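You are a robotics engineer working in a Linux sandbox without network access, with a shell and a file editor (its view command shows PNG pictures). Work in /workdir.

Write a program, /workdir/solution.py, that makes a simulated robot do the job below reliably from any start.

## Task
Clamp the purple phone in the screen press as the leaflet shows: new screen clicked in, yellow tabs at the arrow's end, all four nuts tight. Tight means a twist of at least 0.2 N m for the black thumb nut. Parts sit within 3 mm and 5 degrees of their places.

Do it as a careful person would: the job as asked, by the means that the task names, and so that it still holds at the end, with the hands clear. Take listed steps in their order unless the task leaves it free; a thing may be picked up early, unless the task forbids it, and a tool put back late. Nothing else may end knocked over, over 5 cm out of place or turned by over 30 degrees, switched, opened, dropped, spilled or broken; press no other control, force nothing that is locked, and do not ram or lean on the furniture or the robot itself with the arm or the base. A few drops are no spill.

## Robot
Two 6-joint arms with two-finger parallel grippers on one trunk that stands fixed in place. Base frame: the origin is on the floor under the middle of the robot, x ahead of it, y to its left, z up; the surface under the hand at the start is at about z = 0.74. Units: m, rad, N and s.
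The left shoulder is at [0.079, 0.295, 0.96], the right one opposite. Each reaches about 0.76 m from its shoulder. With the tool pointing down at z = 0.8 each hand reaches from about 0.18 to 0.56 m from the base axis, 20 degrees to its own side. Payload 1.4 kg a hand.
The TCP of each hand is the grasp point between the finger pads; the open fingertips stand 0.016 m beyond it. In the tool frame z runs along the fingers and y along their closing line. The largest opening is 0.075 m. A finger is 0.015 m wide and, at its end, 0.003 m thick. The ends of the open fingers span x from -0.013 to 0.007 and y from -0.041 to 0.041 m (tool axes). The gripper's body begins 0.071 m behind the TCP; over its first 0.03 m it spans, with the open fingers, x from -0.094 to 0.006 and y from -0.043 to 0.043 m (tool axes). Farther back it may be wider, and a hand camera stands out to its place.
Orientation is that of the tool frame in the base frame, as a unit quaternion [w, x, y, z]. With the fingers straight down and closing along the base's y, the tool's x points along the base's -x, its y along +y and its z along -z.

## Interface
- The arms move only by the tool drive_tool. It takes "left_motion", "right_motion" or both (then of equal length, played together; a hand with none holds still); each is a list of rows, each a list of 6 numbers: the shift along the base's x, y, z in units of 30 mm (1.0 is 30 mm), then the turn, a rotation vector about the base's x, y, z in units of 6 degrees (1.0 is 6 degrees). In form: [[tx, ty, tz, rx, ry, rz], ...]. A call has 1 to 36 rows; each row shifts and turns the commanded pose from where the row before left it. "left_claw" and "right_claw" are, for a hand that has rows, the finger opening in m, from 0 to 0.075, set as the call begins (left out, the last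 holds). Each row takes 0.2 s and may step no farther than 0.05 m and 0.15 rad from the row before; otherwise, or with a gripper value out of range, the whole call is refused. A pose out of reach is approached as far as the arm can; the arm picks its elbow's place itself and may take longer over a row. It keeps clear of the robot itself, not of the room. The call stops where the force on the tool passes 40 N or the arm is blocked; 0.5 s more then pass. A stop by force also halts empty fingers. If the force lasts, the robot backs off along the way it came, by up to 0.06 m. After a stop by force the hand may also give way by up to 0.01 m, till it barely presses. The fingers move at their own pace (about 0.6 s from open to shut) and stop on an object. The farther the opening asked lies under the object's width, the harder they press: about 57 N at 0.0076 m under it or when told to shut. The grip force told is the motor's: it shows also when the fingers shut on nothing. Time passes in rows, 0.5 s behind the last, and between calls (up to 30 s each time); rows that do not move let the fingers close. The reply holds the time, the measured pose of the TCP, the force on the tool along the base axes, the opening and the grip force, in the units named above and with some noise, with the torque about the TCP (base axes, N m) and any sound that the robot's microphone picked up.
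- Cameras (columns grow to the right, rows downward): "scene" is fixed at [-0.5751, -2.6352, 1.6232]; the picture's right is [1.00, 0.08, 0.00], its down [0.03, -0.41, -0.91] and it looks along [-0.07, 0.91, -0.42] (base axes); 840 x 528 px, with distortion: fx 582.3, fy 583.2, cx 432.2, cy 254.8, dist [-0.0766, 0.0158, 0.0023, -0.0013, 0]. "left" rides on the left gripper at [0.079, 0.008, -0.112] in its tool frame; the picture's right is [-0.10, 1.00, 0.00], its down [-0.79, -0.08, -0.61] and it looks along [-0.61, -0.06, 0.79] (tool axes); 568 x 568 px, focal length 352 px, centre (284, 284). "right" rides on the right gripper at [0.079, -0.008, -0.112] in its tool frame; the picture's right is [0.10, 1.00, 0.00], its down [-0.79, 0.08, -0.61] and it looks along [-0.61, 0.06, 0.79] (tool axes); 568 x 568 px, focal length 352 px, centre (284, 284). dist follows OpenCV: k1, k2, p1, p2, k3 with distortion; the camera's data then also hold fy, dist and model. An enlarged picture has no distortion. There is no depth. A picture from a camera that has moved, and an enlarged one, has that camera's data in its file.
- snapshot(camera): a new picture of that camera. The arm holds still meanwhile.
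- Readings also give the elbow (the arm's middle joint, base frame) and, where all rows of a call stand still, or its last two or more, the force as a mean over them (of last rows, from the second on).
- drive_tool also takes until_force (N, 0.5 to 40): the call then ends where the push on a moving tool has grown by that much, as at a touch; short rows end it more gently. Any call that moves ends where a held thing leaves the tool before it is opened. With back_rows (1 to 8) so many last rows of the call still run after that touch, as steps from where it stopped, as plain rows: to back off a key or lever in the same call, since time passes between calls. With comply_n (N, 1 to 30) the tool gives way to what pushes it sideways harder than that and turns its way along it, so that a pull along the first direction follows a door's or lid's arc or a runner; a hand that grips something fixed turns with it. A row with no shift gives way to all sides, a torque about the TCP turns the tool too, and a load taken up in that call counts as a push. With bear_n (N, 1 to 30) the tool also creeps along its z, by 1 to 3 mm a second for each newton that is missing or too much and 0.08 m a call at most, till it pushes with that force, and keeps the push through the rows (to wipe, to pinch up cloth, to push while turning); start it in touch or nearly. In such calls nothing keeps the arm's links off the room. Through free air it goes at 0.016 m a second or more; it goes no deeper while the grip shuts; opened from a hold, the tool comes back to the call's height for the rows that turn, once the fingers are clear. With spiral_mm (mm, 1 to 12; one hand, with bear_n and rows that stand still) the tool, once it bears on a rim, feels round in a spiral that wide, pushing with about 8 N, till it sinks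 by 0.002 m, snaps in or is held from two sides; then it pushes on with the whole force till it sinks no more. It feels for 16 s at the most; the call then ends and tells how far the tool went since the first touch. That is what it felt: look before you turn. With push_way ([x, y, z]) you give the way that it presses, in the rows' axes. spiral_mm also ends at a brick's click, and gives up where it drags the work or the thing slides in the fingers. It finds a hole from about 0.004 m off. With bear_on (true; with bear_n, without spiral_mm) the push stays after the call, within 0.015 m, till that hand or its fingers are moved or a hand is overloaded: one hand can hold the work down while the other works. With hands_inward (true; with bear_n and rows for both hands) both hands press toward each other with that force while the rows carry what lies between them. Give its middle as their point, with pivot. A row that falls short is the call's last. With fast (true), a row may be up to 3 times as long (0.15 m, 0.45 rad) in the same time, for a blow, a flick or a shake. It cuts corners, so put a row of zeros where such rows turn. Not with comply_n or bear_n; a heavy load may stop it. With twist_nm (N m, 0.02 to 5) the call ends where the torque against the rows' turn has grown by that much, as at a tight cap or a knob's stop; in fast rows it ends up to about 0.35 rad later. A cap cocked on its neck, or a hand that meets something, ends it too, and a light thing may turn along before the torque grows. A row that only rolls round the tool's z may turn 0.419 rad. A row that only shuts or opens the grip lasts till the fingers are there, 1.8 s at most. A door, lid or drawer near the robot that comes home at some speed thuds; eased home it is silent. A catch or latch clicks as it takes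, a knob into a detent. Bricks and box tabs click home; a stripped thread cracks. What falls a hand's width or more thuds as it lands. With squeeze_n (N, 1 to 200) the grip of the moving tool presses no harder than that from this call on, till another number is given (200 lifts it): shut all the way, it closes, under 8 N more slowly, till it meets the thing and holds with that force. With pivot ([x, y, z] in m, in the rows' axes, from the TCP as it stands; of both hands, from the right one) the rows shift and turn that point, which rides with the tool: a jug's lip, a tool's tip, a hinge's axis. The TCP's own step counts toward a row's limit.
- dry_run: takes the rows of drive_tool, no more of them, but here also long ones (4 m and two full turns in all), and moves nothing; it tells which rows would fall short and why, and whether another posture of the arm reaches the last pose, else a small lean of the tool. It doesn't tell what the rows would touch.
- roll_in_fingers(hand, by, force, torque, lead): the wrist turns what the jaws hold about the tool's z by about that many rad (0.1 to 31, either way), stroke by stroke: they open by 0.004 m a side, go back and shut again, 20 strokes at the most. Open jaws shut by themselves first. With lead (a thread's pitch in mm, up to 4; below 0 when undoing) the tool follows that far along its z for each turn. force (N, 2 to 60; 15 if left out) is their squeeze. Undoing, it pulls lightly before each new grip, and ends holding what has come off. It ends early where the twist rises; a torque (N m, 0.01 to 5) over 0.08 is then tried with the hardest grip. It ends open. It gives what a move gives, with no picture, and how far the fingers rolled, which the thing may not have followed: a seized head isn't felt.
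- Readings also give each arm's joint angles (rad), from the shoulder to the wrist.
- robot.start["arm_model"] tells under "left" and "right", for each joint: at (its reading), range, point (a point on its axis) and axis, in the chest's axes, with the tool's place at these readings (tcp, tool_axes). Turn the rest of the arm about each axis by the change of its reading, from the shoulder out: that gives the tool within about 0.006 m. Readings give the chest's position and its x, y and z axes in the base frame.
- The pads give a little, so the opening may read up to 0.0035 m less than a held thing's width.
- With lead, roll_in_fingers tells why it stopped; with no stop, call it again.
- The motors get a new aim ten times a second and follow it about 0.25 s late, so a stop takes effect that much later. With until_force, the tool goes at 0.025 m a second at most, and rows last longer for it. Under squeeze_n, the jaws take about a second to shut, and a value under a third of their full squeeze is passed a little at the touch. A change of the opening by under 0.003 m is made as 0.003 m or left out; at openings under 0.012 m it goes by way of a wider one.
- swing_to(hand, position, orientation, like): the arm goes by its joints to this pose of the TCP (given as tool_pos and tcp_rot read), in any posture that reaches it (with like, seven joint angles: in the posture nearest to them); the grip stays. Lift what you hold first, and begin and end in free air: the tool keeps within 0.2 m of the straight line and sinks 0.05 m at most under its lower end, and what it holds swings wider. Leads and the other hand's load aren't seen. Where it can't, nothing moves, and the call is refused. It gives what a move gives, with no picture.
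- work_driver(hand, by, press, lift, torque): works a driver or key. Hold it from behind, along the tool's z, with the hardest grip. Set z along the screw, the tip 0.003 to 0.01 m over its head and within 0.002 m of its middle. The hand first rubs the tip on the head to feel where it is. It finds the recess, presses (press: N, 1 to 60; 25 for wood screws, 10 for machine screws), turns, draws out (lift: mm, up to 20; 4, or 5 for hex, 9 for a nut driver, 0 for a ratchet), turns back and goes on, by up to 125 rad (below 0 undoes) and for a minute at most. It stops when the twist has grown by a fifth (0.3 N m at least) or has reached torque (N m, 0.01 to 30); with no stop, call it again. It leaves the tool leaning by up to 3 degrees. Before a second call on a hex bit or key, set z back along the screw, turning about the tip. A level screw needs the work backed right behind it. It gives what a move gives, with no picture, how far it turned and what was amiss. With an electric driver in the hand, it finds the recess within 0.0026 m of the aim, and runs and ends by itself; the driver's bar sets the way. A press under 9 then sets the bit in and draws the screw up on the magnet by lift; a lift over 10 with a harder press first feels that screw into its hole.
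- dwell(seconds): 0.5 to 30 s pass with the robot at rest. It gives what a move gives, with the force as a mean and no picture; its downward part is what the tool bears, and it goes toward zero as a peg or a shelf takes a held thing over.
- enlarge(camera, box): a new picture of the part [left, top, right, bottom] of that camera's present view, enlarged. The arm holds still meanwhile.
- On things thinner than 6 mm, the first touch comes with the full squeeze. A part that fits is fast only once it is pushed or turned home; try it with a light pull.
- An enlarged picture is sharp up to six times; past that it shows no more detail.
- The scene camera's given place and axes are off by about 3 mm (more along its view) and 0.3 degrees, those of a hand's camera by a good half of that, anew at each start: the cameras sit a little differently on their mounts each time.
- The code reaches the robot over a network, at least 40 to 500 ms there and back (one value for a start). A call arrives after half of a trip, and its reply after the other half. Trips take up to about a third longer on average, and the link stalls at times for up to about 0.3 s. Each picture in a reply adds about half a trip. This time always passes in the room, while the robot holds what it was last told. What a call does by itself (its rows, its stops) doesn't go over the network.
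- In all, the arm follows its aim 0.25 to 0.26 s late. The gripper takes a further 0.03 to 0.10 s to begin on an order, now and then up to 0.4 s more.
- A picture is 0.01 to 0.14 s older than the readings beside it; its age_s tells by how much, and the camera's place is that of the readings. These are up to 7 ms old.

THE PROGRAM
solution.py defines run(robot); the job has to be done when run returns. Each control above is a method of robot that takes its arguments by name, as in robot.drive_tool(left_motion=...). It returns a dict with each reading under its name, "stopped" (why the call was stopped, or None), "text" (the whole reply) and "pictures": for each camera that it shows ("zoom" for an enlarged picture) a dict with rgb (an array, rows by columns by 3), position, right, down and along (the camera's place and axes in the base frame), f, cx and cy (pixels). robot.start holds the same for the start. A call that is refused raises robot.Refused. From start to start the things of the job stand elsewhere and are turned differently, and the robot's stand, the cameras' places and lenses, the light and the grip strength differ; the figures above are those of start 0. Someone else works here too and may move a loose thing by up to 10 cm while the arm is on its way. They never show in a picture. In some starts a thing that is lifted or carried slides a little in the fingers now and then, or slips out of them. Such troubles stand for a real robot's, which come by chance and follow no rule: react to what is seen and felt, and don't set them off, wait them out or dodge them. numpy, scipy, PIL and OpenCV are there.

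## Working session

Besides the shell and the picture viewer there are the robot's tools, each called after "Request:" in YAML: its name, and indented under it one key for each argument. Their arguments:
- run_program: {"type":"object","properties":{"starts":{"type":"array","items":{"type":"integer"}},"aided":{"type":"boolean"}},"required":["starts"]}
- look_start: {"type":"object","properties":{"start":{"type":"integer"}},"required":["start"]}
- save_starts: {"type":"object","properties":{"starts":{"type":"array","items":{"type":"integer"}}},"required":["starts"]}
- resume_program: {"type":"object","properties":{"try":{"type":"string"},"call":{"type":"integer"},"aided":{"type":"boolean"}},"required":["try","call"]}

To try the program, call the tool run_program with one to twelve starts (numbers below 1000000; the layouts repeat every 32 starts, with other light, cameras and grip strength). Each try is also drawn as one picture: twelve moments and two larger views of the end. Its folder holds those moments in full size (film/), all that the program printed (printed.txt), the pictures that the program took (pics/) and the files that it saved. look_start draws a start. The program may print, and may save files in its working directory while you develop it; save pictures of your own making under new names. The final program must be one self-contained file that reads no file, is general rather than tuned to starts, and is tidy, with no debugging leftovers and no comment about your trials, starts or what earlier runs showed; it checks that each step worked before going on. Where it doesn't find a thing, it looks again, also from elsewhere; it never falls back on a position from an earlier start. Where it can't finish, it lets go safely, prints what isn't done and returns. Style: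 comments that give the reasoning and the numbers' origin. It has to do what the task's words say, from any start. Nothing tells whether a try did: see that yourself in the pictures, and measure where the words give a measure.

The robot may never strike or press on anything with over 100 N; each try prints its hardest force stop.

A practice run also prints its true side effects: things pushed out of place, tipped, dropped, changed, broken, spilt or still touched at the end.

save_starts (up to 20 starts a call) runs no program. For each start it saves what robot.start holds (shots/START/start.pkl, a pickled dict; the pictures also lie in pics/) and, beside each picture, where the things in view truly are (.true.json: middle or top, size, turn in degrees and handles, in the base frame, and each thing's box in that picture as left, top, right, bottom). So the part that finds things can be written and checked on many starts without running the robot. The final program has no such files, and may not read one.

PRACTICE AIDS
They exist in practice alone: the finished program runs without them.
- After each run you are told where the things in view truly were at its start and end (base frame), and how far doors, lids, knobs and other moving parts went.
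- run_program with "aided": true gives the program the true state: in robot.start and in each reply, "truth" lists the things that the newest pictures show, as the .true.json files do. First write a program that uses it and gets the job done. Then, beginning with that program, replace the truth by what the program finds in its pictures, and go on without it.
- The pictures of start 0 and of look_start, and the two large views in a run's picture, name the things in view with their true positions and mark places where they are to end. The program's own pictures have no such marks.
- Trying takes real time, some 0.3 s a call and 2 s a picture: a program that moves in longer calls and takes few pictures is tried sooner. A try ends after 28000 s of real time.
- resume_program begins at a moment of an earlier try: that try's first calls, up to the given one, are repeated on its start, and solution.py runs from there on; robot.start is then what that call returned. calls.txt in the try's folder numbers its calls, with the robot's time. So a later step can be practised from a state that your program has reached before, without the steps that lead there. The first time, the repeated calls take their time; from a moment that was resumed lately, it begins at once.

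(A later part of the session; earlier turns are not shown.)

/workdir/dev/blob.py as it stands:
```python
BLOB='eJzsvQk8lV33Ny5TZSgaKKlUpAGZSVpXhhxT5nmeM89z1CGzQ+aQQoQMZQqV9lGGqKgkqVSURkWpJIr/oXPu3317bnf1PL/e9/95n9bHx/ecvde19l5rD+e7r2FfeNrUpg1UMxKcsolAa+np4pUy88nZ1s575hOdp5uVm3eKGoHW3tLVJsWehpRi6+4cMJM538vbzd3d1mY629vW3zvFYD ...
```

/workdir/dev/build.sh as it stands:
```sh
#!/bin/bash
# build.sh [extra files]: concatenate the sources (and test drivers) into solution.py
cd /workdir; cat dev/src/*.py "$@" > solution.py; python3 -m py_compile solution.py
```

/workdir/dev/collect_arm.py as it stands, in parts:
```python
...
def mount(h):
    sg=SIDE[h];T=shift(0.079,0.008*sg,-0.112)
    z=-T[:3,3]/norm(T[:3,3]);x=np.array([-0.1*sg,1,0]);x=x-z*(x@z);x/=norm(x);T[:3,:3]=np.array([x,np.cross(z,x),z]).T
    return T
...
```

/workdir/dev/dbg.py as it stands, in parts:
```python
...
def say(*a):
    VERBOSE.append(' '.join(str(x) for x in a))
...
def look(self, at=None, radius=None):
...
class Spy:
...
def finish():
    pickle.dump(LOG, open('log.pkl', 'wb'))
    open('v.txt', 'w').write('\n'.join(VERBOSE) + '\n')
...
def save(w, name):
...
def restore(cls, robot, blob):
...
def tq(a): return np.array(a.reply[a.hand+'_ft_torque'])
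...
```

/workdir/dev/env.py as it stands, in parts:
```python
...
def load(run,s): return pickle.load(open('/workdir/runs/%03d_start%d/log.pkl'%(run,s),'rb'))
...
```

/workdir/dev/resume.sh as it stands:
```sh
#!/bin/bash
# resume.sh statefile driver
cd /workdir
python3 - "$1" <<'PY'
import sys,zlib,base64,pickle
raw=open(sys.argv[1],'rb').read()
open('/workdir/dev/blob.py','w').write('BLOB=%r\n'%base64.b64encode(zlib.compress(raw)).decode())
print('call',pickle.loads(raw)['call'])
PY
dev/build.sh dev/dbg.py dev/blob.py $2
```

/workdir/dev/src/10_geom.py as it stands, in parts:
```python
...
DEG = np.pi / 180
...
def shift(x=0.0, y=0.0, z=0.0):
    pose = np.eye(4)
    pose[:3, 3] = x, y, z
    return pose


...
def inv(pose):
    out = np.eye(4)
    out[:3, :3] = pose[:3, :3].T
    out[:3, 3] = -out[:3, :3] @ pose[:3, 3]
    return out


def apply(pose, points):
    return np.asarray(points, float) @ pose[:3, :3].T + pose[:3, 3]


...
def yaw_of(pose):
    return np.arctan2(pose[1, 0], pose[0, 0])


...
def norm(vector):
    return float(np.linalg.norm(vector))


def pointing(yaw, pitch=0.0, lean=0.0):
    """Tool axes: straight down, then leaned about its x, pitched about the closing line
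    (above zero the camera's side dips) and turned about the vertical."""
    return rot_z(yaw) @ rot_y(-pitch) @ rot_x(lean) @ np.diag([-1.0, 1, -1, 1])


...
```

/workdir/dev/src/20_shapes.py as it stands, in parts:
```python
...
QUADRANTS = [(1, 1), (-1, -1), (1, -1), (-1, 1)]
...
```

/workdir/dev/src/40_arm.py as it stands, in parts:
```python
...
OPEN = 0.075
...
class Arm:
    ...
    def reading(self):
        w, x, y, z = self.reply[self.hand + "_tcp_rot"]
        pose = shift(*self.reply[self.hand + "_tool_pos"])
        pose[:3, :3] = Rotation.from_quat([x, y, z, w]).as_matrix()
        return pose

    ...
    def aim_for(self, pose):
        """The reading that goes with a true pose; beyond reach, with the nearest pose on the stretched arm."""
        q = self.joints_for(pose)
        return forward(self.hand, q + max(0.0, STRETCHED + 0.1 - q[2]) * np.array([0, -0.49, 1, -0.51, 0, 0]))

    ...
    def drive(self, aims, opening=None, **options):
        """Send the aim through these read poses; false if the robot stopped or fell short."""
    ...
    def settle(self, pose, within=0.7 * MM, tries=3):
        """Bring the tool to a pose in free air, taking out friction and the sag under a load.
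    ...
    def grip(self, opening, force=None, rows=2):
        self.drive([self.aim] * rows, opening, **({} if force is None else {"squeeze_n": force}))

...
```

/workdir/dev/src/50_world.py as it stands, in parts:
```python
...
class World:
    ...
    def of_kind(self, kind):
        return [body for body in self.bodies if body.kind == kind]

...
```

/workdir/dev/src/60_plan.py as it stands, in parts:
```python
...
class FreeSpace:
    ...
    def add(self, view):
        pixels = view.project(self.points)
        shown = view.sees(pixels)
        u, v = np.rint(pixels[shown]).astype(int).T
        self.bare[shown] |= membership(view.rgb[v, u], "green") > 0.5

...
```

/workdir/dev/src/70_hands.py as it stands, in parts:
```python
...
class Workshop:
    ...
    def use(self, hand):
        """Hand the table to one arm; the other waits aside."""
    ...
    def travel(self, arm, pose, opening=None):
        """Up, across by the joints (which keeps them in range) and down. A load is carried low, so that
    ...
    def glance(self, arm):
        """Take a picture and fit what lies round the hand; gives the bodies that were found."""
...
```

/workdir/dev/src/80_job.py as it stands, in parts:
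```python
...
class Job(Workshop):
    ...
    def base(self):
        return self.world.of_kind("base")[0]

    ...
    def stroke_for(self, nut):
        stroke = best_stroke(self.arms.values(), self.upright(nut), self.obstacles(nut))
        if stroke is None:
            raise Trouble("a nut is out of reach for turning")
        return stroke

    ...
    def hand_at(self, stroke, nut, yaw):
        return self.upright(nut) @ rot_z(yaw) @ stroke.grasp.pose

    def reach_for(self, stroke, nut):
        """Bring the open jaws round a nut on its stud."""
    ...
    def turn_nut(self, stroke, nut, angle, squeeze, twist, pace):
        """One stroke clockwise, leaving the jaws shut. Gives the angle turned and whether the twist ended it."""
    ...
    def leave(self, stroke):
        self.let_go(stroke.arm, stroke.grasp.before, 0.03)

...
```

```bash
cd /workdir/runs/025_start0; grep -nE "^ *(85[0-4]|87[0-2]|94[4-7]|95[5-9]|96[0-9])\b" calls.txt | cut -c1-250; ls film; tail -30 v.txt | cut -c1-200; cat ../../dev/show.py
```

```text
850:850 2065.5 s drive_tool
851:851 2067.0 s drive_tool
852:852 2072.4 s drive_tool
853:853 2074.0 s drive_tool
854:854 2075.9 s drive_tool
870:870 2116.6 s snapshot
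871:871 2118.7 s drive_tool
872:872 2129.5 s drive_tool
944:944 2300.0 s snapshot
945:945 2302.0 s drive_tool
946:946 2306.4 s drive_tool
947:947 2307.9 s drive_tool
955:955 2323.7 s drive_tool
956:956 2324.9 s drive_tool
957:957 2326.4 s drive_tool
958:958 2328.3 s drive_tool
959:959 2330.2 s drive_tool
960:960 2330.4 s snapshot
961:961 2334.1 s drive_tool
962:962 2337.0 s drive_tool
963:963 2339.9 s drive_tool
964:964 2340.1 s snapshot
965:965 2342.4 s drive_tool
966:966 2346.4 s drive_tool
967:967 2347.9 s drive_tool
968:968 2350.0 s drive_tool
00_594s.png
01_662s.png
02_777s.png
03_864s.png
04_1011s.png
05_1122s.png
06_1317s.png
07_1465s.png
08_1715s.png
09_1905s.png
10_2225s.png
11_2350s.png
  settle left [ 0.2 -0.3 -0.5  0.2  0.1  0.1] F [-0.5 -0.1  0.3]
  [pic 35 call 944 t 2300 glance<glance]
   tool [ 0.3  0.2  0.6 -0.  -0.1  0. ] phone:0.78 pad:1.00 base:0.72 bar:0.94 bar:0.91 stop:0.91 plate:1.00 nut:0.91
  grip left 0.0 -> 0.0247 45.6 F [-1.3  1.3 -0.6]
  call 946 drive_tool stopped stopped in row 11 (left hand): the torque grew by the amount asked; the commanded pose is now the measured one ['heard: snap']
turn 3 h -0.55 sup 0.91 asked 110 got (np.float64(0.5555607675191592), True) T [0.16, 0.18, -0.12] F [ 6.3 -0.7  2.2] w 0.0247 t 2306.4
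turn text time_s: 2306.4 stopped in row 11 (left hand): the torque grew by the amount asked; the commanded pose is now the measured one
  grip left 0.039 -> 0.0387 0.1 F [5.  0.  0.2]
  [pic 36 call 950 t 2312 glance<glance]
   tool [ 0.5  0.3  0.7  0.  -0.1  0. ] phone:0.58 stop:0.93 base:0.77 bar:0.85 bar:1.00 stop:0.95 nut:0.88 plate:1.00
  settle left [-0.2  0.1 -0.4  0.  -0.1 -0. ] F [ 0.6 -0.6  0.4]
  [pic 37 call 954 t 2321 glance<glance]
   tool [-0.1  0.   0.3  0.  -0.  -0. ] phone:0.57 pad:1.00 stop:0.95 base:0.79 bar:0.88 bar:0.93 nut:0.82 plate:1.00
  grip left 0.0 -> 0.0247 45.2 F [ 0.5 -1.   0.1]
  call 956 drive_tool stopped stopped in row 3 (left hand): the torque grew by the amount asked; the commanded pose is now the measured one []
turn 1 h -0.59 sup 0.82 asked 110 got (np.float64(0.024331971984243528), True) T [0.19, 0.11, -0.15] F [ 6.3 -1.3  0.7] w 0.0247 t 2324.9
turn text time_s: 2324.9 stopped in row 3 (left hand): the torque grew by the amount asked; the commanded pose is now the measured one
  grip left 0.039 -> 0.0387 0.1 F [ 5.2 -0.2 -0.2]
  [pic 38 call 960 t 2330 glance<glance]
   tool [-0.6 -0.7 -0.7 -0.   0.1 -0.1] base:0.93 bar:0.81 bar:0.97 stop:0.97 nut:0.86 plate:1.00
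  call 962 drive_tool stopped None ['heard: pop']
  settle left [ 0.6  0.1 -0.2 -0.1 -0.1  0. ] F [-2.  -0.6 -0.1]
  [pic 39 call 964 t 2340 glance<glance]
   tool [ 0.1 -0.   0.2 -0.  -0.  -0. ] base:1.00 bar:0.91 bar:0.87 stop:1.00 nut:0.93 plate:1.00
  grip left 0.0 -> 0.0247 45.1 F [-0.8 -0.3  0.6]
  call 966 drive_tool stopped stopped in row 9 (left hand): the torque grew by the amount asked; the commanded pose is now the measured one []
turn 2 h -0.78 sup 0.93 asked 110 got (np.float64(0.40523209253762693), True) T [0.18, 0.13, -0.1] F [-7.7  1.6 -0.1] w 0.0245 t 2346.4
turn text time_s: 2346.4 stopped in row 9 (left hand): the torque grew by the amount asked; the commanded pose is now the measured one
  grip left 0.039 -> 0.0394 0.1 F [-2.6  0.2  0.4]
== saved round4 at call 968
# show.py run start cols size ids...   (id 'a-b' range; prefix c: crop centre)
from env import *
import os
def getview(e):
    rgb=cv2.imdecode(e['png'],1)
    return View(dict(rgb=rgb,f=e['f'],cx=e['c'][0],cy=e['c'][1]),e['tool'].copy(),e['mount'],hand_shape(round(e['width']+(0.001 if e['held'] is not None else 0),4)),e['gain'])
def getbodies(e): return [Body(k,p.copy()) for k,p in e['bodies']]
if __name__=='__main__':
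    L=load(int(sys.argv[1]),int(sys.argv[2]));ids=[]
    for a in sys.argv[5:]:
        if '-' in a[1:]: x,y=a.split('-');ids+=range(int(x),int(y)+1)
        else: ids.append(int(a))
    ims=[]
    for i in ids:
        v=getview(L[i]);B=[] if os.environ.get('RAW') else getbodies(L[i]);im=draw(v,B,k=1)
        if os.environ.get('CROP'): x0,y0,x1,y1=map(int,os.environ['CROP'].split(','));im=draw(v,B,k=2)[2*y0:2*y1,2*x0:2*x1]
        ims.append(im)
    montage(ims,int(sys.argv[3]),int(sys.argv[4]),[f"{i} {L[i]['tag'][:22]}" for i in ids])
```

View /workdir/runs/025_start0/film.png

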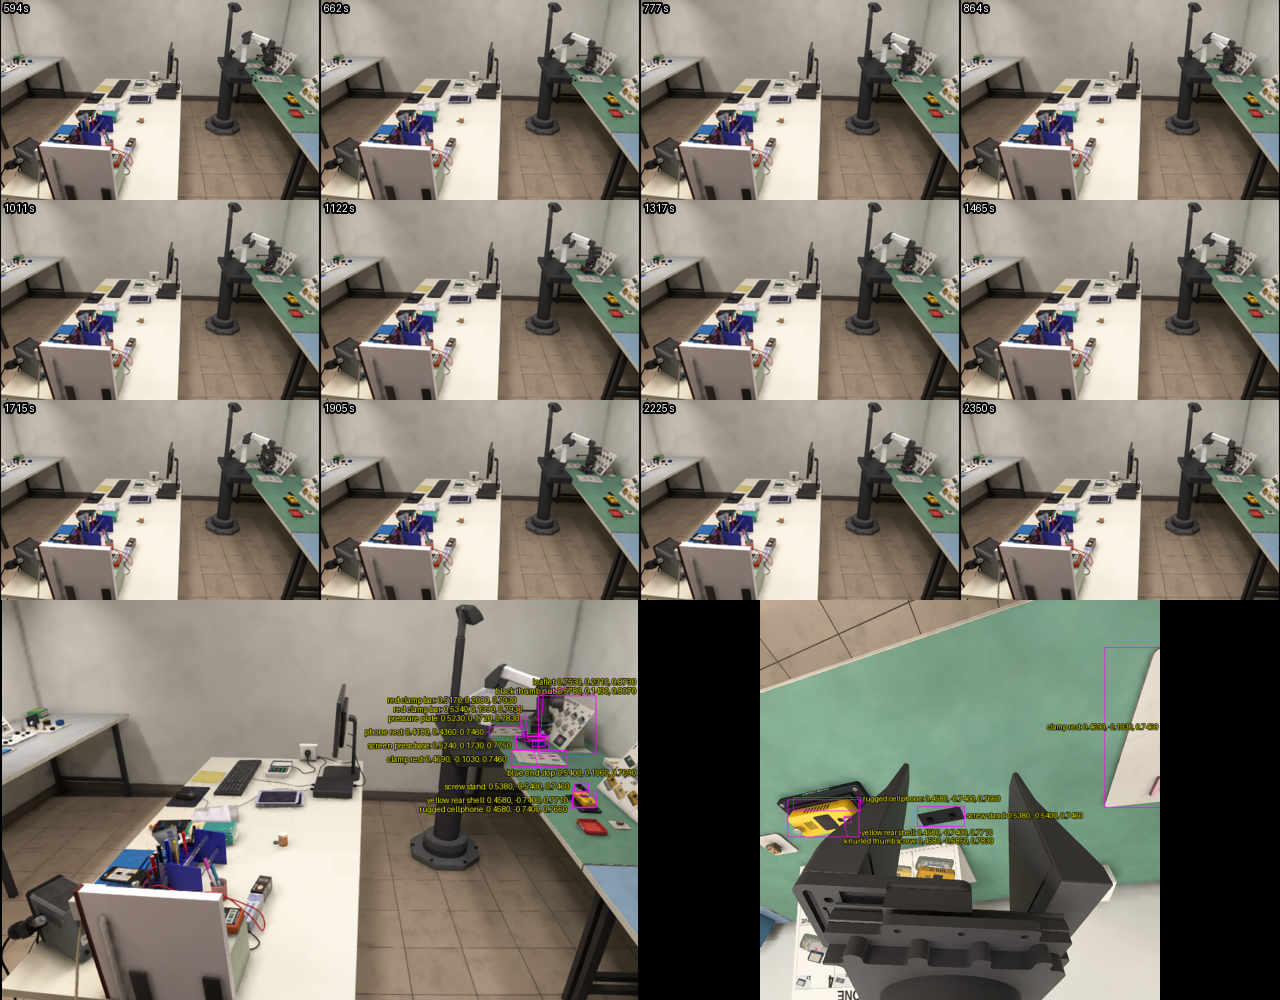

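```bash
cd /workdir; f=$(ls shots/0/pics/*left*.true.json | head -1); python3 -c "
import json;d=json.load(open('$f'));print(json.dumps(d)[:1500])"; ls runs/025_start0/pics | head; ls runs/025_start0/pics | wc -l
```

```text
{"time_s": 0.0, "things": [{"name": "screen press base", "centre": [0.524, 0.173, 0.775], "size": [0.2, 0.12, 0.07], "yaw": -76.0, "tilt": 0, "foot_top_z": [0.74, 0.81], "box": [160, 225, 347, 359]}, {"name": "purple phone", "centre": [0.328, 0.431, 0.756], "size": [0.124, 0.058, 0.008], "yaw": -87.0, "tilt": 0, "foot_top_z": [0.752, 0.76], "box": [458, 47, 568, 140]}, {"name": "yellow cushion pad", "centre": [0.508, 0.441, 0.756], "size": [0.122, 0.056, 0.008], "yaw": -87.0, "tilt": 0, "foot_top_z": [0.752, 0.76], "box": [431, 238, 554, 291]}, {"name": "pressure plate", "centre": [0.558, -0.112, 0.757], "size": [0.123, 0.057, 0.01], "yaw": -96.0, "tilt": 0, "foot_top_z": [0.752, 0.762], "box": [0, 310, 96, 345]}, {"name": "blue end stop", "centre": [0.381, 0.167, 0.753], "size": [0.031, 0.068, 0.026], "yaw": -36.0, "tilt": 0, "foot_top_z": [0.74, 0.766], "box": [187, 142, 270, 215]}, {"name": "red clamp bar", "centre": [0.484, -0.105, 0.757], "size": [0.114, 0.02, 0.01], "yaw": -96.0, "tilt": 0, "foot_top_z": [0.752, 0.762], "box": [0, 275, 68, 294]}, {"name": "blue end stop", "centre": [0.292, 0.186, 0.753], "size": [0.031, 0.068, 0.026], "yaw": 172.0, "tilt": 0, "foot_top_z": [0.74, 0.766], "box": [183, 40, 278, 98]}, {"name": "red clamp bar", "centre": [0.429, -0.099, 0.757], "size": [0.114, 0.02, 0.01], "yaw": -96.0, "tilt": 0, "foot_top_z": [0.752, 0.762], "box": [0, 235, 49, 256]}, {"name": "new black screen", "centre": [0.418, 0.436, 0.753], "size": [0.12, 0.054, 0.00
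1003_left.json
1003_left.png
1012_left.json
1012_left.png
1016_left.json
1016_left.png
1022_left.json
1022_left.png
1026_left.json
1026_left.png
80
```

```bash
cd /workdir/dev; cat > d9.py <<'EOF'
def truth(r):
    t=r.get('truth') or []
    t=t['things'] if isinstance(t,dict) else t
    return [(x['name'][-6:],x['foot_top_z'],x['tilt']) for x in t if x['name'][-3:] in('een','one','pad','ate','bar')]
def side(w):
    arm=w.use('left');p=apply(w.base.pose,[0,-.028,.03])
    eye=arm.mount@shift(0,-.3*.17,.95*.17)
    pose=shift(*p)@pointing(yaw_of(w.base.pose)+np.pi/2,30*DEG)@shift(*-eye[:3,3])
    w.travel(arm,pose,OPEN);w.glance(arm)
    arm.look(p,.03);arm.look(p,.07)
    r=w.robot.snapshot(camera='left');say('turn truth',truth(r))
def run(robot):
    w=restore(Job,Spy(robot),BLOB)
    try:
        nuts=w.world.of_kind('nut')
        loc=lambda n:(inv(w.base.pose)@n.pose)[:2,3]
        nuts=[next(n for n in nuts if (np.sign(loc(n))==q).all()) for q in QUADRANTS]
        strokes={n:w.stroke_for(n) for n in nuts}
        side(w)
        for twist,lim,pace in ((.08,110,.05),(.16,12,.02),(.25,12,.02)):
            done=set()
            for r in range(8):
                for nut in nuts:
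                    if nut in done: continue
                    k=strokes[nut]
                    w.reach_for(k,nut)
                    turned,stopped=w.turn_nut(k,nut,min(k.first-k.last,lim*DEG),50,twist,pace)
                    if stopped: done.add(nut)
                    w.leave(k)
                if len(done)==4: break
            for _ in range(2): w.robot.dwell(seconds=15)
            save(w,'twist%d'%(twist*100))
            side(w)
    except Exception: traceback.print_exc()
    finish()
EOF
./resume.sh runs/024_start0/down.state dev/d9.py
```

```text
call 755
```

Request:
resume_program:
  try: "024_start0"
  call: 755
  aided: true

```text
start 0: the program ran to its end; ended at 3593 s after 714 calls; force stops 0; side effects: press nut is still touched; picture: runs/026_start0/film.png
truly, at the start (base frame, m): screen press base middle [0.524, 0.173, 0.775], turned -76.0 degrees; purple phone middle [0.328, 0.431, 0.756], turned -87.0 degrees; yellow cushion pad middle [0.508, 0.441, 0.756], turned -87.0 degrees; pressure plate middle [0.558, -0.112, 0.757], turned -96.0 degrees; blue end stop middle [0.381, 0.167, 0.753], turned -36.0 degrees; red clamp bar middle [0.484, -0.105, 0.757], turned -96.0 degrees; blue end stop middle [0.292, 0.186, 0.753], turned 172.0 degrees; red clamp bar middle [0.429, -0.099, 0.757], turned -96.0 degrees; new black screen middle [0.418, 0.436, 0.753], turned -87.0 degrees; black thumb nut middle [0.363, 0.092, 0.748], turned 56.0 degrees; black thumb nut middle [0.295, -0.012, 0.748], turned -76.0 degrees; black thumb nut middle [0.366, -0.12, 0.753], turned -96.0 degrees; black thumb nut middle [0.278, -0.194, 0.748], turned 166.0 degrees; clamp rest middle [0.469, -0.103, 0.746], turned -96.0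 degrees; phone rest middle [0.418, 0.436, 0.746], turned -87.0 degrees; leaflet middle [0.753, 0.231, 0.873], turned -89.0 degrees
truly, at the end (base frame, m): screen press base middle [0.524, 0.173, 0.775], turned -77.0 degrees; purple phone middle [0.523, 0.174, 0.766], turned -77.0 degrees; yellow cushion pad middle [0.524, 0.174, 0.774], turned 104.0 degrees; pressure plate middle [0.524, 0.172, 0.783], turned -77.0 degrees; blue end stop middle [0.54, 0.106, 0.769], turned -76.0 degrees; red clamp bar middle [0.533, 0.139, 0.793], turned 13.0 degrees; blue end stop middle [0.508, 0.24, 0.769], turned 103.0 degrees; red clamp bar middle [0.516, 0.207, 0.793], turned 13.0 degrees; new black screen middle [0.523, 0.174, 0.769], turned -77.0 degrees; black thumb nut middle [0.578, 0.149, 0.807], turned 42.0 degrees; black thumb nut middle [0.561, 0.219, 0.806], turned 56.0 degrees; black thumb nut middle [0.488, 0.128, 0.806], turned 106.0 degrees; black thumb nut middle [0.471, 0.198, 0.806], turned -79.0 degrees; leaflet middle [0.753, 0.231, 0.873], turned -89.0 degrees; clamp rest middle [0.469, -0.103, 0.746], turned -96.0 degrees; phone rest middle [0.418, 0.436, 0.746], turned -87.0 degrees
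```

```bash
cd /workdir/runs/026_start0; grep -E "^(plan|sits|click|put|take|  call|turn|stroke|==|  nut)|side" v.txt | sed 's/np.float64//; s/the torque grew by the amount asked; the commanded pose is now the measured one//' | cut -c1-230; cat printed.txt | head -20
```

```text
  [pic 1 call 759 t 1816 side<run]
  [pic 2 call 760 t 1816 side<run]
turn truth [(' phone', [0.762, 0.77], 0), ('on pad', [0.771, 0.779], 0), (' plate', [0.779, 0.789], 0), ('mp bar', [0.789, 0.799], 0), ('mp bar', [0.789, 0.799], 0), ('screen', [0.768, 0.771], 0)]
turn 0 h -0.07 sup 0.97 asked 110 got ((1.9154782093481764), False) T [-0.1, 0.22, -0.02] F [-4.9  1.   2.4] w 0.0245 t 1855.7
turn 3 h 0.41 sup 0.85 asked 110 got ((1.910188906226776), False) T [-0.14, 0.09, 0.09] F [ 5.2 -0.3  3.8] w 0.0243 t 1889.9
turn 1 h 0.16 sup 0.84 asked 110 got ((1.905004435361036), False) T [0.0, 0.01, 0.12] F [ 2.3 -1.5  1.1] w 0.0243 t 1930.5
turn 2 h 0.15 sup 0.94 asked 110 got ((1.9120929657714862), False) T [0.23, -0.24, 0.06] F [-11.6  -0.8  -0.5] w 0.0247 t 1967.6
turn 0 h -0.50 sup 0.98 asked 110 got ((1.9298871614188227), False) T [0.0, -0.32, 0.05] F [-9.9  1.2  1.4] w 0.0248 t 2000.6
turn 3 h 0.14 sup 0.91 asked 110 got ((1.9031125152498833), False) T [0.07, 0.14, 0.09] F [ 8.  -2.4  3.7] w 0.0247 t 2045.0
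turn 1 h -0.13 sup 0.87 asked 110 got ((1.9044323968223376), False) T [0.13, -0.19, 0.1] F [-8.6  2.1  0.3] w 0.0247 t 2086.0
turn 2 h -0.25 sup 0.92 asked 110 got ((1.905460087810574), False) T [0.03, -0.01, 0.04] F [-7.6  0.5  0.6] w 0.0247 t 2118.8
  call 869 drive_tool stopped stopped in row 16 (left hand):  []
turn 0 h -0.67 sup 0.97 asked 110 got ((0.7526707296518458), True) T [0.09, 0.02, 0.0] F [-0.4 -0.3 -0.6] w 0.0247 t 2142.5
turn 3 h -0.17 sup 0.92 asked 110 got ((1.9044080441168476), False) T [-0.04, -0.15, 0.07] F [-8.1  2.1 -0.2] w 0.0247 t 2177.4
  call 892 drive_tool stopped stopped in row 21 (left hand):  []
turn 1 h -0.28 sup 0.82 asked 110 got ((0.960566635500653), True) T [0.05, 0.12, -0.06] F [ 6.3 -2.3  1.1] w 0.0247 t 2208.5
turn 2 h -0.50 sup 0.97 asked 110 got ((1.9070621815679636), False) T [-0.05, 0.1, 0.07] F [-4.3  0.4  1.5] w 0.0245 t 2249.5
turn 3 h -0.42 sup 0.88 asked 110 got ((1.9013755852271395), False) T [0.15, 0.13, 0.09] F [ 8.9 -3.1  3. ] w 0.0243 t 2284.4
turn 2 h -0.77 sup 0.95 asked 110 got ((1.9082755221340162), False) T [-0.04, 0.17, 0.12] F [ 5.6 -1.   4.4] w 0.0248 t 2328.2
  call 941 drive_tool stopped stopped in row 28 (left hand):  []
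turn 3 h -0.59 sup 0.86 asked 110 got ((1.3094872795468753), True) T [0.0, 0.05, -0.05] F [ 5.8 -0.8  1.2] w 0.0248 t 2360.9
  call 954 drive_tool stopped stopped in row 13 (left hand):  []
turn 2 h -0.83 sup 0.92 asked 110 got ((0.5858361496954725), True) T [0.12, 0.15, -0.06] F [-6.6  1.1  1. ] w 0.0247 t 2394.2
== saved twist8 at call 958
  [pic 36 call 962 t 2433 side<run]
  [pic 37 call 963 t 2433 side<run]
turn truth [(' phone', [0.762, 0.77], 0), ('on pad', [0.77, 0.778], 0), (' plate', [0.778, 0.788], 0), ('mp bar', [0.788, 0.798], 0), ('mp bar', [0.788, 0.798], 0), ('screen', [0.768, 0.771], 0)]
turn 0 h -0.67 sup 1.00 asked 12 got ((0.18964675908817097), False) T [-0.04, -0.1, 0.15] F [ 5.9 -5.5 -0.1] w 0.0248 t 2465.7
turn 3 h -0.44 sup 0.89 asked 12 got ((0.1827006197361305), False) T [0.03, 0.31, 0.15] F [-7.   0.5  0.8] w 0.0243 t 2489.0
turn 1 h -0.25 sup 0.80 asked 12 got ((0.2039377553672037), False) T [-0.01, -0.21, 0.09] F [-8.4  2.4  0.4] w 0.0245 t 2515.6
turn 2 h -0.83 sup 0.94 asked 12 got ((0.18753307366496696), False) T [-0.07, -0.31, 0.14] F [-3.8  0.2 -0.4] w 0.0247 t 2535.3
  call 1021 drive_tool stopped stopped in row 4 (left hand):  []
turn 0 h -0.61 sup 0.95 asked 12 got ((0.03451840403968287), True) T [-0.09, -0.12, 0.0] F [ 1.1 -0.5  0.3] w 0.0245 t 2563.9
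  call 1031 drive_tool stopped stopped in row 5 (left hand):  []
turn 3 h -0.52 sup 0.88 asked 12 got ((0.04944405004474228), True) T [0.01, 0.13, 0.01] F [0.5 0.1 0.4] w 0.0248 t 2584.7
turn 1 h -0.32 sup 0.74 asked 12 got ((0.19268858734164218), False) T [-0.02, -0.26, 0.12] F [-6.8  2.   0.4] w 0.0248 t 2601.4
turn 2 h -0.88 sup 0.48 asked 12 got ((0.19452372271615825), False) T [0.1, 0.11, 0.17] F [ 7.  -2.3  2.2] w 0.0248 t 2624.5
turn 1 h -0.35 sup 0.77 asked 12 got ((0.18651956754718468), False) T [0.24, 0.36, 0.11] F [-1.2 -0.4  1.6] w 0.0245 t 2654.8
  call 1072 drive_tool stopped stopped in row 10 (left hand):  []
turn 2 h -0.92 sup 0.94 asked 12 got ((0.13090099555963386), True) T [0.02, 0.15, 0.01] F [1.  0.  0.4] w 0.0245 t 2676.9
turn 1 h -0.44 sup 0.81 asked 12 got ((0.18825700700279968), False) T [-0.08, -0.18, 0.18] F [ 5.1 -0.7  2.7] w 0.0247 t 2699.2
turn 1 h -0.50 sup 0.76 asked 12 got ((0.17813906114792688), False) T [0.07, 0.45, 0.15] F [-5.3  1.2  1.2] w 0.0248 t 2721.4
turn 1 h -0.61 sup 0.84 asked 12 got ((0.18948268504931187), False) T [-0.14, -0.33, 0.22] F [-8.1  2.6  0.2] w 0.0245 t 2740.4
  call 1111 drive_tool stopped stopped in row 4 (left hand):  []
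turn 1 h -0.63 sup 0.78 asked 12 got ((0.022648013432839953), True) T [0.15, 0.39, -0.11] F [ 8.2 -2.4  1.3] w 0.0247 t 2758.9
== saved twist16 at call 1115
  [pic 67 call 1119 t 2798 side<run]
  [pic 68 call 1120 t 2798 side<run]
turn truth [(' phone', [0.762, 0.77], 0), ('on pad', [0.77, 0.778], 0), (' plate', [0.778, 0.788], 0), ('mp bar', [0.788, 0.798], 0), ('mp bar', [0.788, 0.798], 0), ('screen', [0.768, 0.77], 0)]
turn 0 h -0.68 sup 0.95 asked 12 got ((0.19544922568173329), False) T [-0.12, -0.07, 0.13] F [ 5.4 -3.5  2.4] w 0.0245 t 2820.4
turn 3 h -0.62 sup 0.92 asked 12 got ((0.19270562048312334), False) T [0.05, -0.06, 0.15] F [3.3 0.8 2.9] w 0.0248 t 2844.0
turn 1 h -0.56 sup 0.76 asked 12 got ((0.18827266362528805), False) T [0.02, -0.25, 0.21] F [-8.2  1.7  0.5] w 0.0247 t 2874.2
turn 2 h -0.97 sup 0.94 asked 12 got ((0.19708674768983725), False) T [-0.12, -0.63, 0.07] F [-12.2   1.4   0.4] w 0.0245 t 2896.8
turn 0 h -0.72 sup 0.97 asked 12 got ((0.20330271307329384), False) T [-0.2, -0.2, 0.03] F [ 4.  -2.6  2.2] w 0.0248 t 2928.1
turn 3 h -0.66 sup 0.93 asked 12 got ((0.19691668090861103), False) T [-0.05, -0.05, 0.15] F [ 5.6 -1.1  2.1] w 0.0245 t 2957.8
turn 1 h -0.64 sup 0.81 asked 12 got ((0.18373777970320848), False) T [0.07, 0.1, 0.17] F [-4.6  0.7  0.6] w 0.0248 t 2979.3
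turn 2 h -0.96 sup 0.94 asked 12 got ((0.1791826284382625), False) T [0.09, -0.2, 0.22] F [ 5.7 -2.5  2.1] w 0.0248 t 3001.1
turn 0 h -0.77 sup 0.97 asked 12 got ((0.1925041426711368), False) T [-0.14, -0.13, 0.1] F [ 3.8 -3.7  2.7] w 0.0247 t 3029.5
turn 3 h -0.73 sup 0.88 asked 12 got ((0.18686834036635935), False) T [-0.01, 0.3, 0.13] F [-1.6 -0.4 -0.3] w 0.0245 t 3054.2
turn 1 h -0.71 sup 0.79 asked 12 got ((0.17930569766471494), False) T [0.28, 0.28, 0.17] F [ 3.5 -1.2  2.5] w 0.0243 t 3073.0
turn 2 h -1.00 sup 0.93 asked 12 got ((0.18027875957307737), False) T [-0.09, -0.33, 0.26] F [-3.1  0.8  0.2] w 0.0245 t 3095.4
turn 0 h -0.79 sup 0.95 asked 12 got ((0.2043781397276061), False) T [0.26, 0.25, 0.15] F [ 6.7 -4.1  0.2] w 0.0245 t 3114.6
turn 3 h -0.78 sup 0.91 asked 12 got ((0.1811582099583322), False) T [0.05, 0.27, 0.14] F [-4.2 -0.3  0.9] w 0.0248 t 3140.1
turn 1 h -0.70 sup 0.83 asked 12 got ((0.1781277418715539), False) T [0.05, 0.27, 0.16] F [ 1.  -0.3 -0.4] w 0.0245 t 3170.6
turn 2 h -1.03 sup 0.93 asked 12 got ((0.18212381255592835), False) T [0.04, 0.28, 0.25] F [ 6.5 -2.8  5.4] w 0.0245 t 3193.0
turn 0 h -0.91 sup 0.95 asked 12 got ((0.19668849879813455), False) T [-0.01, -0.15, 0.1] F [-1.9 -0.8  2.3] w 0.0248 t 3224.1
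turn 3 h -0.77 sup 0.84 asked 12 got ((0.18686884209085464), False) T [0.11, 0.25, 0.16] F [-4.6 -0.4  1.5] w 0.0245 t 3249.0
turn 1 h -0.71 sup 0.80 asked 12 got ((0.1737386992570058), False) T [0.15, 0.42, 0.26] F [ 0.  -0.8  1.5] w 0.0248 t 3273.0
turn 2 h -1.02 sup 0.93 asked 12 got ((0.1718113085208156), False) T [-0.06, -0.35, 0.2] F [-3.3  0.2  1.7] w 0.0248 t 3294.8
turn 0 h -0.92 sup 0.95 asked 12 got ((0.19101170668193168), False) T [-0.19, -0.37, 0.08] F [-7.1  3.3  2.3] w 0.0245 t 3318.1
turn 3 h -0.80 sup 0.91 asked 12 got ((0.18679063622547132), False) T [-0.06, -0.33, 0.24] F [-8.   2.3  0.7] w 0.0245 t 3342.1
turn 1 h -0.70 sup 0.79 asked 12 got ((0.1866292009654994), False) T [0.24, 0.31, 0.26] F [ 8.1 -2.3  1.5] w 0.0245 t 3363.7
  call 1388 drive_tool stopped stopped in row 11 (left hand):  []
turn 2 h -1.02 sup 0.96 asked 12 got ((0.1525694798838474), True) T [-0.12, -0.08, -0.06] F [-6.8  0.8 -0.5] w 0.0247 t 3394.4
turn 0 h -0.98 sup 0.95 asked 12 got ((0.19348394734437302), False) T [-0.05, -0.18, 0.06] F [ 5.1 -4.1  3.5] w 0.0247 t 3422.9
turn 3 h -0.85 sup 0.87 asked 12 got ((0.18703006337757544), False) T [-0.02, -0.38, 0.27] F [-8.5  0.2  0.3] w 0.0248 t 3455.7
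turn 1 h -0.68 sup 0.85 asked 12 got ((0.17394857412913478), False) T [-0.03, -0.22, 0.27] F [-8.   1.8 -0.7] w 0.0243 t 3486.2
turn 0 h -0.99 sup 0.97 asked 12 got ((0.19417812840924586), False) T [-0.03, -0.07, 0.12] F [ 4.5 -3.7  1.3] w 0.0248 t 3509.9
turn 3 h -0.89 sup 0.89 asked 12 got ((0.18400773140483517), False) T [0.02, -0.07, 0.22] F [ 3.6 -0.6  2.4] w 0.0247 t 3534.3
turn 1 h -0.77 sup 0.78 asked 12 got ((0.18382052418286343), False) T [0.05, 0.31, 0.21] F [ 7.9 -1.2  3.8] w 0.0247 t 3552.8
== saved twist25 at call 1463
  [pic 130 call 1467 t 3592 side<run]
  [pic 131 call 1468 t 3592 side<run]
turn truth [(' phone', [0.762, 0.77], 0), ('on pad', [0.77, 0.778], 0), (' plate', [0.778, 0.788], 0), ('mp bar', [0.788, 0.798], 0), ('mp bar', [0.788, 0.798], 0), ('screen', [0.768, 0.77], 0)]
```

```bash
cd /workdir/dev; nproc; cat > d9.py <<'EOF'
def nutyaw(w,nut):
    t=w.robot.snapshot(camera='left').get('truth') or []
    t=t['things'] if isinstance(t,dict) else t
    t=[x for x in t if 'nut' in x['name']]
    return min(t,key=lambda x:norm(np.array(x['centre'][:2])-nut.pose[:2,3]-[-.008,.012]))['yaw'] if t else None
def run(robot):
    w=restore(Job,Spy(robot),BLOB)
    try:
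        nuts=w.world.of_kind('nut')
        loc=lambda n:(inv(w.base.pose)@n.pose)[:2,3]
        nuts=[next(n for n in nuts if (np.sign(loc(n))==q).all()) for q in QUADRANTS]
        strokes={n:w.stroke_for(n) for n in nuts}
        for twist,lim,pace in ((.08,110,.06),(.4,30,.06)):
            done=set()
            for r in range(7):
                if twist>.1: done=set()
                for nut in nuts:
                    if nut in done: continue
                    k=strokes[nut]
                    w.reach_for(k,nut)
                    turned,stopped=w.turn_nut(k,nut,min(k.first-k.last,lim*DEG),57,twist,pace)
                    if stopped: done.add(nut)
                    w.leave(k)
                if len(done)==4: break
            save(w,'twist%d'%(twist*100))
        for nut in nuts[1:3]:
            k=strokes[nut];arm=k.arm
            w.reach_for(k,nut);w.glance(arm);arm.settle(w.hand_at(k,nut,k.first));arm.grip(0,57,rows=3)
            s=arm.reading;say('turn creep start',tq(arm).round(2).tolist(),nutyaw(w,nut))
            for a in (.03,.06,.09,.12,.2,.3):
                arm.drive([arm.aim_for(w.hand_at(k,nut,k.first-a))]*3)
                out=[]
                for n in (0,5,20):
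                    if n: arm.drive([arm.aim]*n)
                    out.append((round(-yaw_of(arm.reading@inv(s)),3),float(tq(arm)[2])))
                say('turn creep',a,out,nutyaw(w,nut),arm.width)
            w.leave(k)
    except Exception: traceback.print_exc()
    finish()
EOF
./resume.sh runs/024_start0/down.state dev/d9.py
```

```text
2
call 755
```

Request:
resume_program:
  try: "024_start0"
  call: 755
  aided: true

```text
start 0: the program ran to its end; ended at 2983 s after 506 calls; force stops 0; side effects: none; picture: runs/027_start0/film.png
truly, at the start (base frame, m): screen press base middle [0.524, 0.173, 0.775], turned -76.0 degrees; purple phone middle [0.328, 0.431, 0.756], turned -87.0 degrees; yellow cushion pad middle [0.508, 0.441, 0.756], turned -87.0 degrees; pressure plate middle [0.558, -0.112, 0.757], turned -96.0 degrees; blue end stop middle [0.381, 0.167, 0.753], turned -36.0 degrees; red clamp bar middle [0.484, -0.105, 0.757], turned -96.0 degrees; blue end stop middle [0.292, 0.186, 0.753], turned 172.0 degrees; red clamp bar middle [0.429, -0.099, 0.757], turned -96.0 degrees; new black screen middle [0.418, 0.436, 0.753], turned -87.0 degrees; black thumb nut middle [0.363, 0.092, 0.748], turned 56.0 degrees; black thumb nut middle [0.295, -0.012, 0.748], turned -76.0 degrees; black thumb nut middle [0.366, -0.12, 0.753], turned -96.0 degrees; black thumb nut middle [0.278, -0.194, 0.748], turned 166.0 degrees; clamp rest middle [0.469, -0.103, 0.746], turned -96.0 degrees; phone rest middle [0.418, 0.436, 0.746], turned -87.0 degrees; leaflet middle [0.753, 0.231, 0.873], turned -89.0 degrees
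truly, at the end (base frame, m): screen press base middle [0.524, 0.173, 0.775], turned -77.0 degrees; purple phone middle [0.523, 0.174, 0.766], turned -77.0 degrees; yellow cushion pad middle [0.524, 0.174, 0.774], turned 104.0 degrees; pressure plate middle [0.524, 0.172, 0.783], turned -77.0 degrees; blue end stop middle [0.54, 0.106, 0.769], turned -76.0 degrees; red clamp bar middle [0.533, 0.139, 0.793], turned 13.0 degrees; blue end stop middle [0.508, 0.24, 0.769], turned 103.0 degrees; red clamp bar middle [0.516, 0.208, 0.793], turned 13.0 degrees; new black screen middle [0.523, 0.174, 0.769], turned -77.0 degrees; black thumb nut middle [0.578, 0.149, 0.806], turned -9.0 degrees; black thumb nut middle [0.561, 0.219, 0.806], turned 13.0 degrees; black thumb nut middle [0.488, 0.128, 0.806], turned 79.0 degrees; black thumb nut middle [0.471, 0.198, 0.806], turned -91.0 degrees; clamp rest middle [0.469, -0.103, 0.746], turned -96.0 degrees; leaflet middle [0.753, 0.231, 0.873], turned -89.0 degrees; phone rest middle [0.418, 0.436, 0.746], turned -87.0 degrees
```

```bash
cd /workdir/runs; cd $(ls -d 0*_start0 | tail -1); pwd; grep -E "^(turn|==)|heard" v.txt | sed 's/np.float64//g; s/the torque grew by the amount asked; the commanded pose is now the measured one//; s/F \[.*//' | cut -c1-170; cat printed.txt | head -20
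```

```text
/workdir/runs/027_start0
turn 0 h -0.06 sup 0.93 asked 110 got ((1.9083600899175517), False) T [-0.07, -0.05, 0.06] 
turn 3 h 0.42 sup 0.90 asked 110 got ((1.9046054914949435), False) T [0.0, -0.29, 0.08] 
turn 1 h 0.10 sup 0.88 asked 110 got ((1.8994597517603733), False) T [0.05, -0.17, 0.05] 
turn 2 h 0.13 sup 0.93 asked 110 got ((1.9069266045603843), False) T [-0.06, 0.27, 0.1] 
turn 0 h -0.50 sup 0.96 asked 110 got ((1.9172564992349184), False) T [0.06, -0.18, 0.09] 
turn 3 h 0.08 sup 0.94 asked 110 got ((1.9023959934996473), False) T [0.08, 0.06, 0.03] 
turn 1 h -0.21 sup 0.88 asked 110 got ((1.8975089703015917), False) T [-0.09, 0.07, 0.06] 
turn 2 h -0.25 sup 0.96 asked 110 got ((1.907145003059025), False) T [0.24, 0.02, 0.08] 
turn 0 h -0.66 sup 0.95 asked 110 got ((0.7523675232600899), True) T [-0.03, -0.13, -0.08] 
turn 3 h -0.18 sup 0.89 asked 110 got ((1.904075566862578), False) T [-0.17, -0.07, 0.13] 
turn 1 h -0.38 sup 0.81 asked 110 got ((1.0399085771624468), True) T [-0.19, -0.21, 0.04] 
turn 2 h -0.49 sup 0.93 asked 110 got ((1.912568578791098), False) T [-0.09, -0.08, 0.08] 
turn 3 h -0.47 sup 0.92 asked 110 got ((1.9009457253828526), False) T [-0.03, -0.11, 0.08] 
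turn 2 h -0.77 sup 0.93 asked 110 got ((1.900589425285073), False) T [0.02, 0.16, 0.1] 
turn 3 h -0.64 sup 0.91 asked 110 got ((1.379526859008802), True) T [-0.15, 0.0, -0.04] 
turn 2 h -0.83 sup 0.95 asked 110 got ((0.5074383021110065), True) T [0.13, 0.04, -0.07] 
== saved twist8 at call 920
turn 0 h -0.72 sup 0.95 asked 30 got ((0.5060851438488174), False) T [-0.27, -0.22, 0.13] 
turn 3 h -0.65 sup 0.88 asked 30 got ((0.5028429588661298), False) T [-0.03, -0.27, 0.26] 
turn 1 h -0.50 sup 0.78 asked 30 got ((0.5067990332058951), False) T [0.24, 0.33, -0.02] 
turn 2 h -0.87 sup 0.94 asked 30 got ((0.5063003156494483), False) T [-0.23, -0.57, 0.16] 
turn 0 h -0.77 sup 0.93 asked 30 got ((0.5014568145594311), False) T [-0.23, -0.14, 0.17] 
turn 3 h -0.75 sup 0.93 asked 30 got ((0.48852080340209136), False) T [-0.02, -0.29, 0.33] 
turn 1 h -0.60 sup 0.82 asked 30 got ((0.5114767021405677), False) T [-0.07, -0.22, 0.06] 
turn 2 h -0.92 sup 0.93 asked 30 got ((0.49521437646096356), False) T [0.01, -0.16, 0.23] 
turn 0 h -0.84 sup 0.93 asked 30 got ((0.5153973908767562), False) T [-0.06, -0.06, 0.19] 
turn 3 h -0.81 sup 0.83 asked 30 got ((0.4798601134450807), False) T [0.01, 0.31, 0.34] 
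turn 1 h -0.66 sup 0.75 asked 30 got ((0.49793289525520934), False) T [-0.03, -0.13, 0.09] 
turn 2 h -0.97 sup 0.93 asked 30 got ((0.4915613878161065), False) T [0.01, 0.07, 0.41] 
turn 0 h -0.87 sup 0.93 asked 30 got ((0.4765255758300987), True) T [-0.13, -0.26, -0.24] 
turn 3 h -0.82 sup 0.86 asked 30 got ((0.06922398827217602), True) T [0.08, 0.04, -0.12] 
turn 1 h -0.75 sup 0.81 asked 30 got ((0.49445275509691866), False) T [0.04, 0.29, 0.2] 
turn 2 h -1.05 sup 0.92 asked 30 got ((0.4869430536178396), False) T [-0.04, -0.08, 0.39] 
turn 0 h -0.95 sup 0.97 asked 30 got ((0.48944089395989154), True) T [-0.05, -0.05, -0.06] 
turn 3 h -0.85 sup 0.85 asked 30 got ((0.052325407585316674), True) T [0.03, 0.05, -0.09] 
turn 1 h -0.80 sup 0.79 asked 30 got ((0.4857089261500438), False) T [0.16, 0.22, 0.22] 
turn 2 h -1.07 sup 0.93 asked 30 got ((0.2553260717665925), True) T [0.19, 0.36, -0.01] 
turn 0 h -1.07 sup 0.97 asked 30 got ((0.41461542804793994), True) T [0.31, 0.09, 0.08] 
turn 3 h -0.83 sup 0.86 asked 30 got ((0.04816446756656545), True) T [0.01, -0.06, -0.1] 
turn 1 h -0.84 sup 0.80 asked 30 got ((0.22521902617680578), True) T [0.1, 0.17, -0.04] 
turn 2 h -1.08 sup 0.93 asked 30 got ((0.20421758933673684), True) T [-0.09, -0.22, -0.08] 
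== saved twist40 at call 1191
turn creep start [0.09, -0.12, 0.0] -79.0
turn creep 0.03 [((0.009), 0.09), ((0.008), 0.09), ((0.014), 0.06)] -79.0 0.0243
turn creep 0.06 [((0.031), 0.3), ((0.038), 0.32), ((0.047), 0.07)] -80.0 0.0241
turn creep 0.09 [((0.061), 0.29), ((0.064), 0.14), ((0.066), 0.17)] -80.0 0.0241
turn creep 0.12 [((0.082), 0.34), ((0.088), 0.21), ((0.098), 0.14)] -82.0 0.0241
turn creep 0.2 [((0.154), 0.32), ((0.158), 0.23), ((0.168), 0.2)] -85.0 0.0241
turn creep 0.3 [((0.254), 0.37), ((0.261), 0.29), ((0.272), 0.19)] -91.0 0.0241
turn creep start [0.0, -0.02, -0.04] 86.0
turn creep 0.03 [((0.004), 0.17), ((0.007), 0.22), ((0.014), 0.15)] 86.0 0.0247
turn creep 0.06 [((0.033), 0.29), ((0.037), 0.21), ((0.043), 0.16)] 86.0 0.0247
turn creep 0.09 [((0.056), 0.3), ((0.063), 0.24), ((0.071), 0.14)] 85.0 0.0245
turn creep 0.12 [((0.087), 0.23), ((0.092), 0.24), ((0.1), 0.11)] 84.0 0.0245
turn creep 0.2 [((0.168), 0.28), ((0.175), 0.24), ((0.181), 0.08)] 83.0 0.0243
turn creep 0.3 [((0.257), 0.3), ((0.263), 0.21), ((0.269), 0.15)] 79.0 0.0241
```

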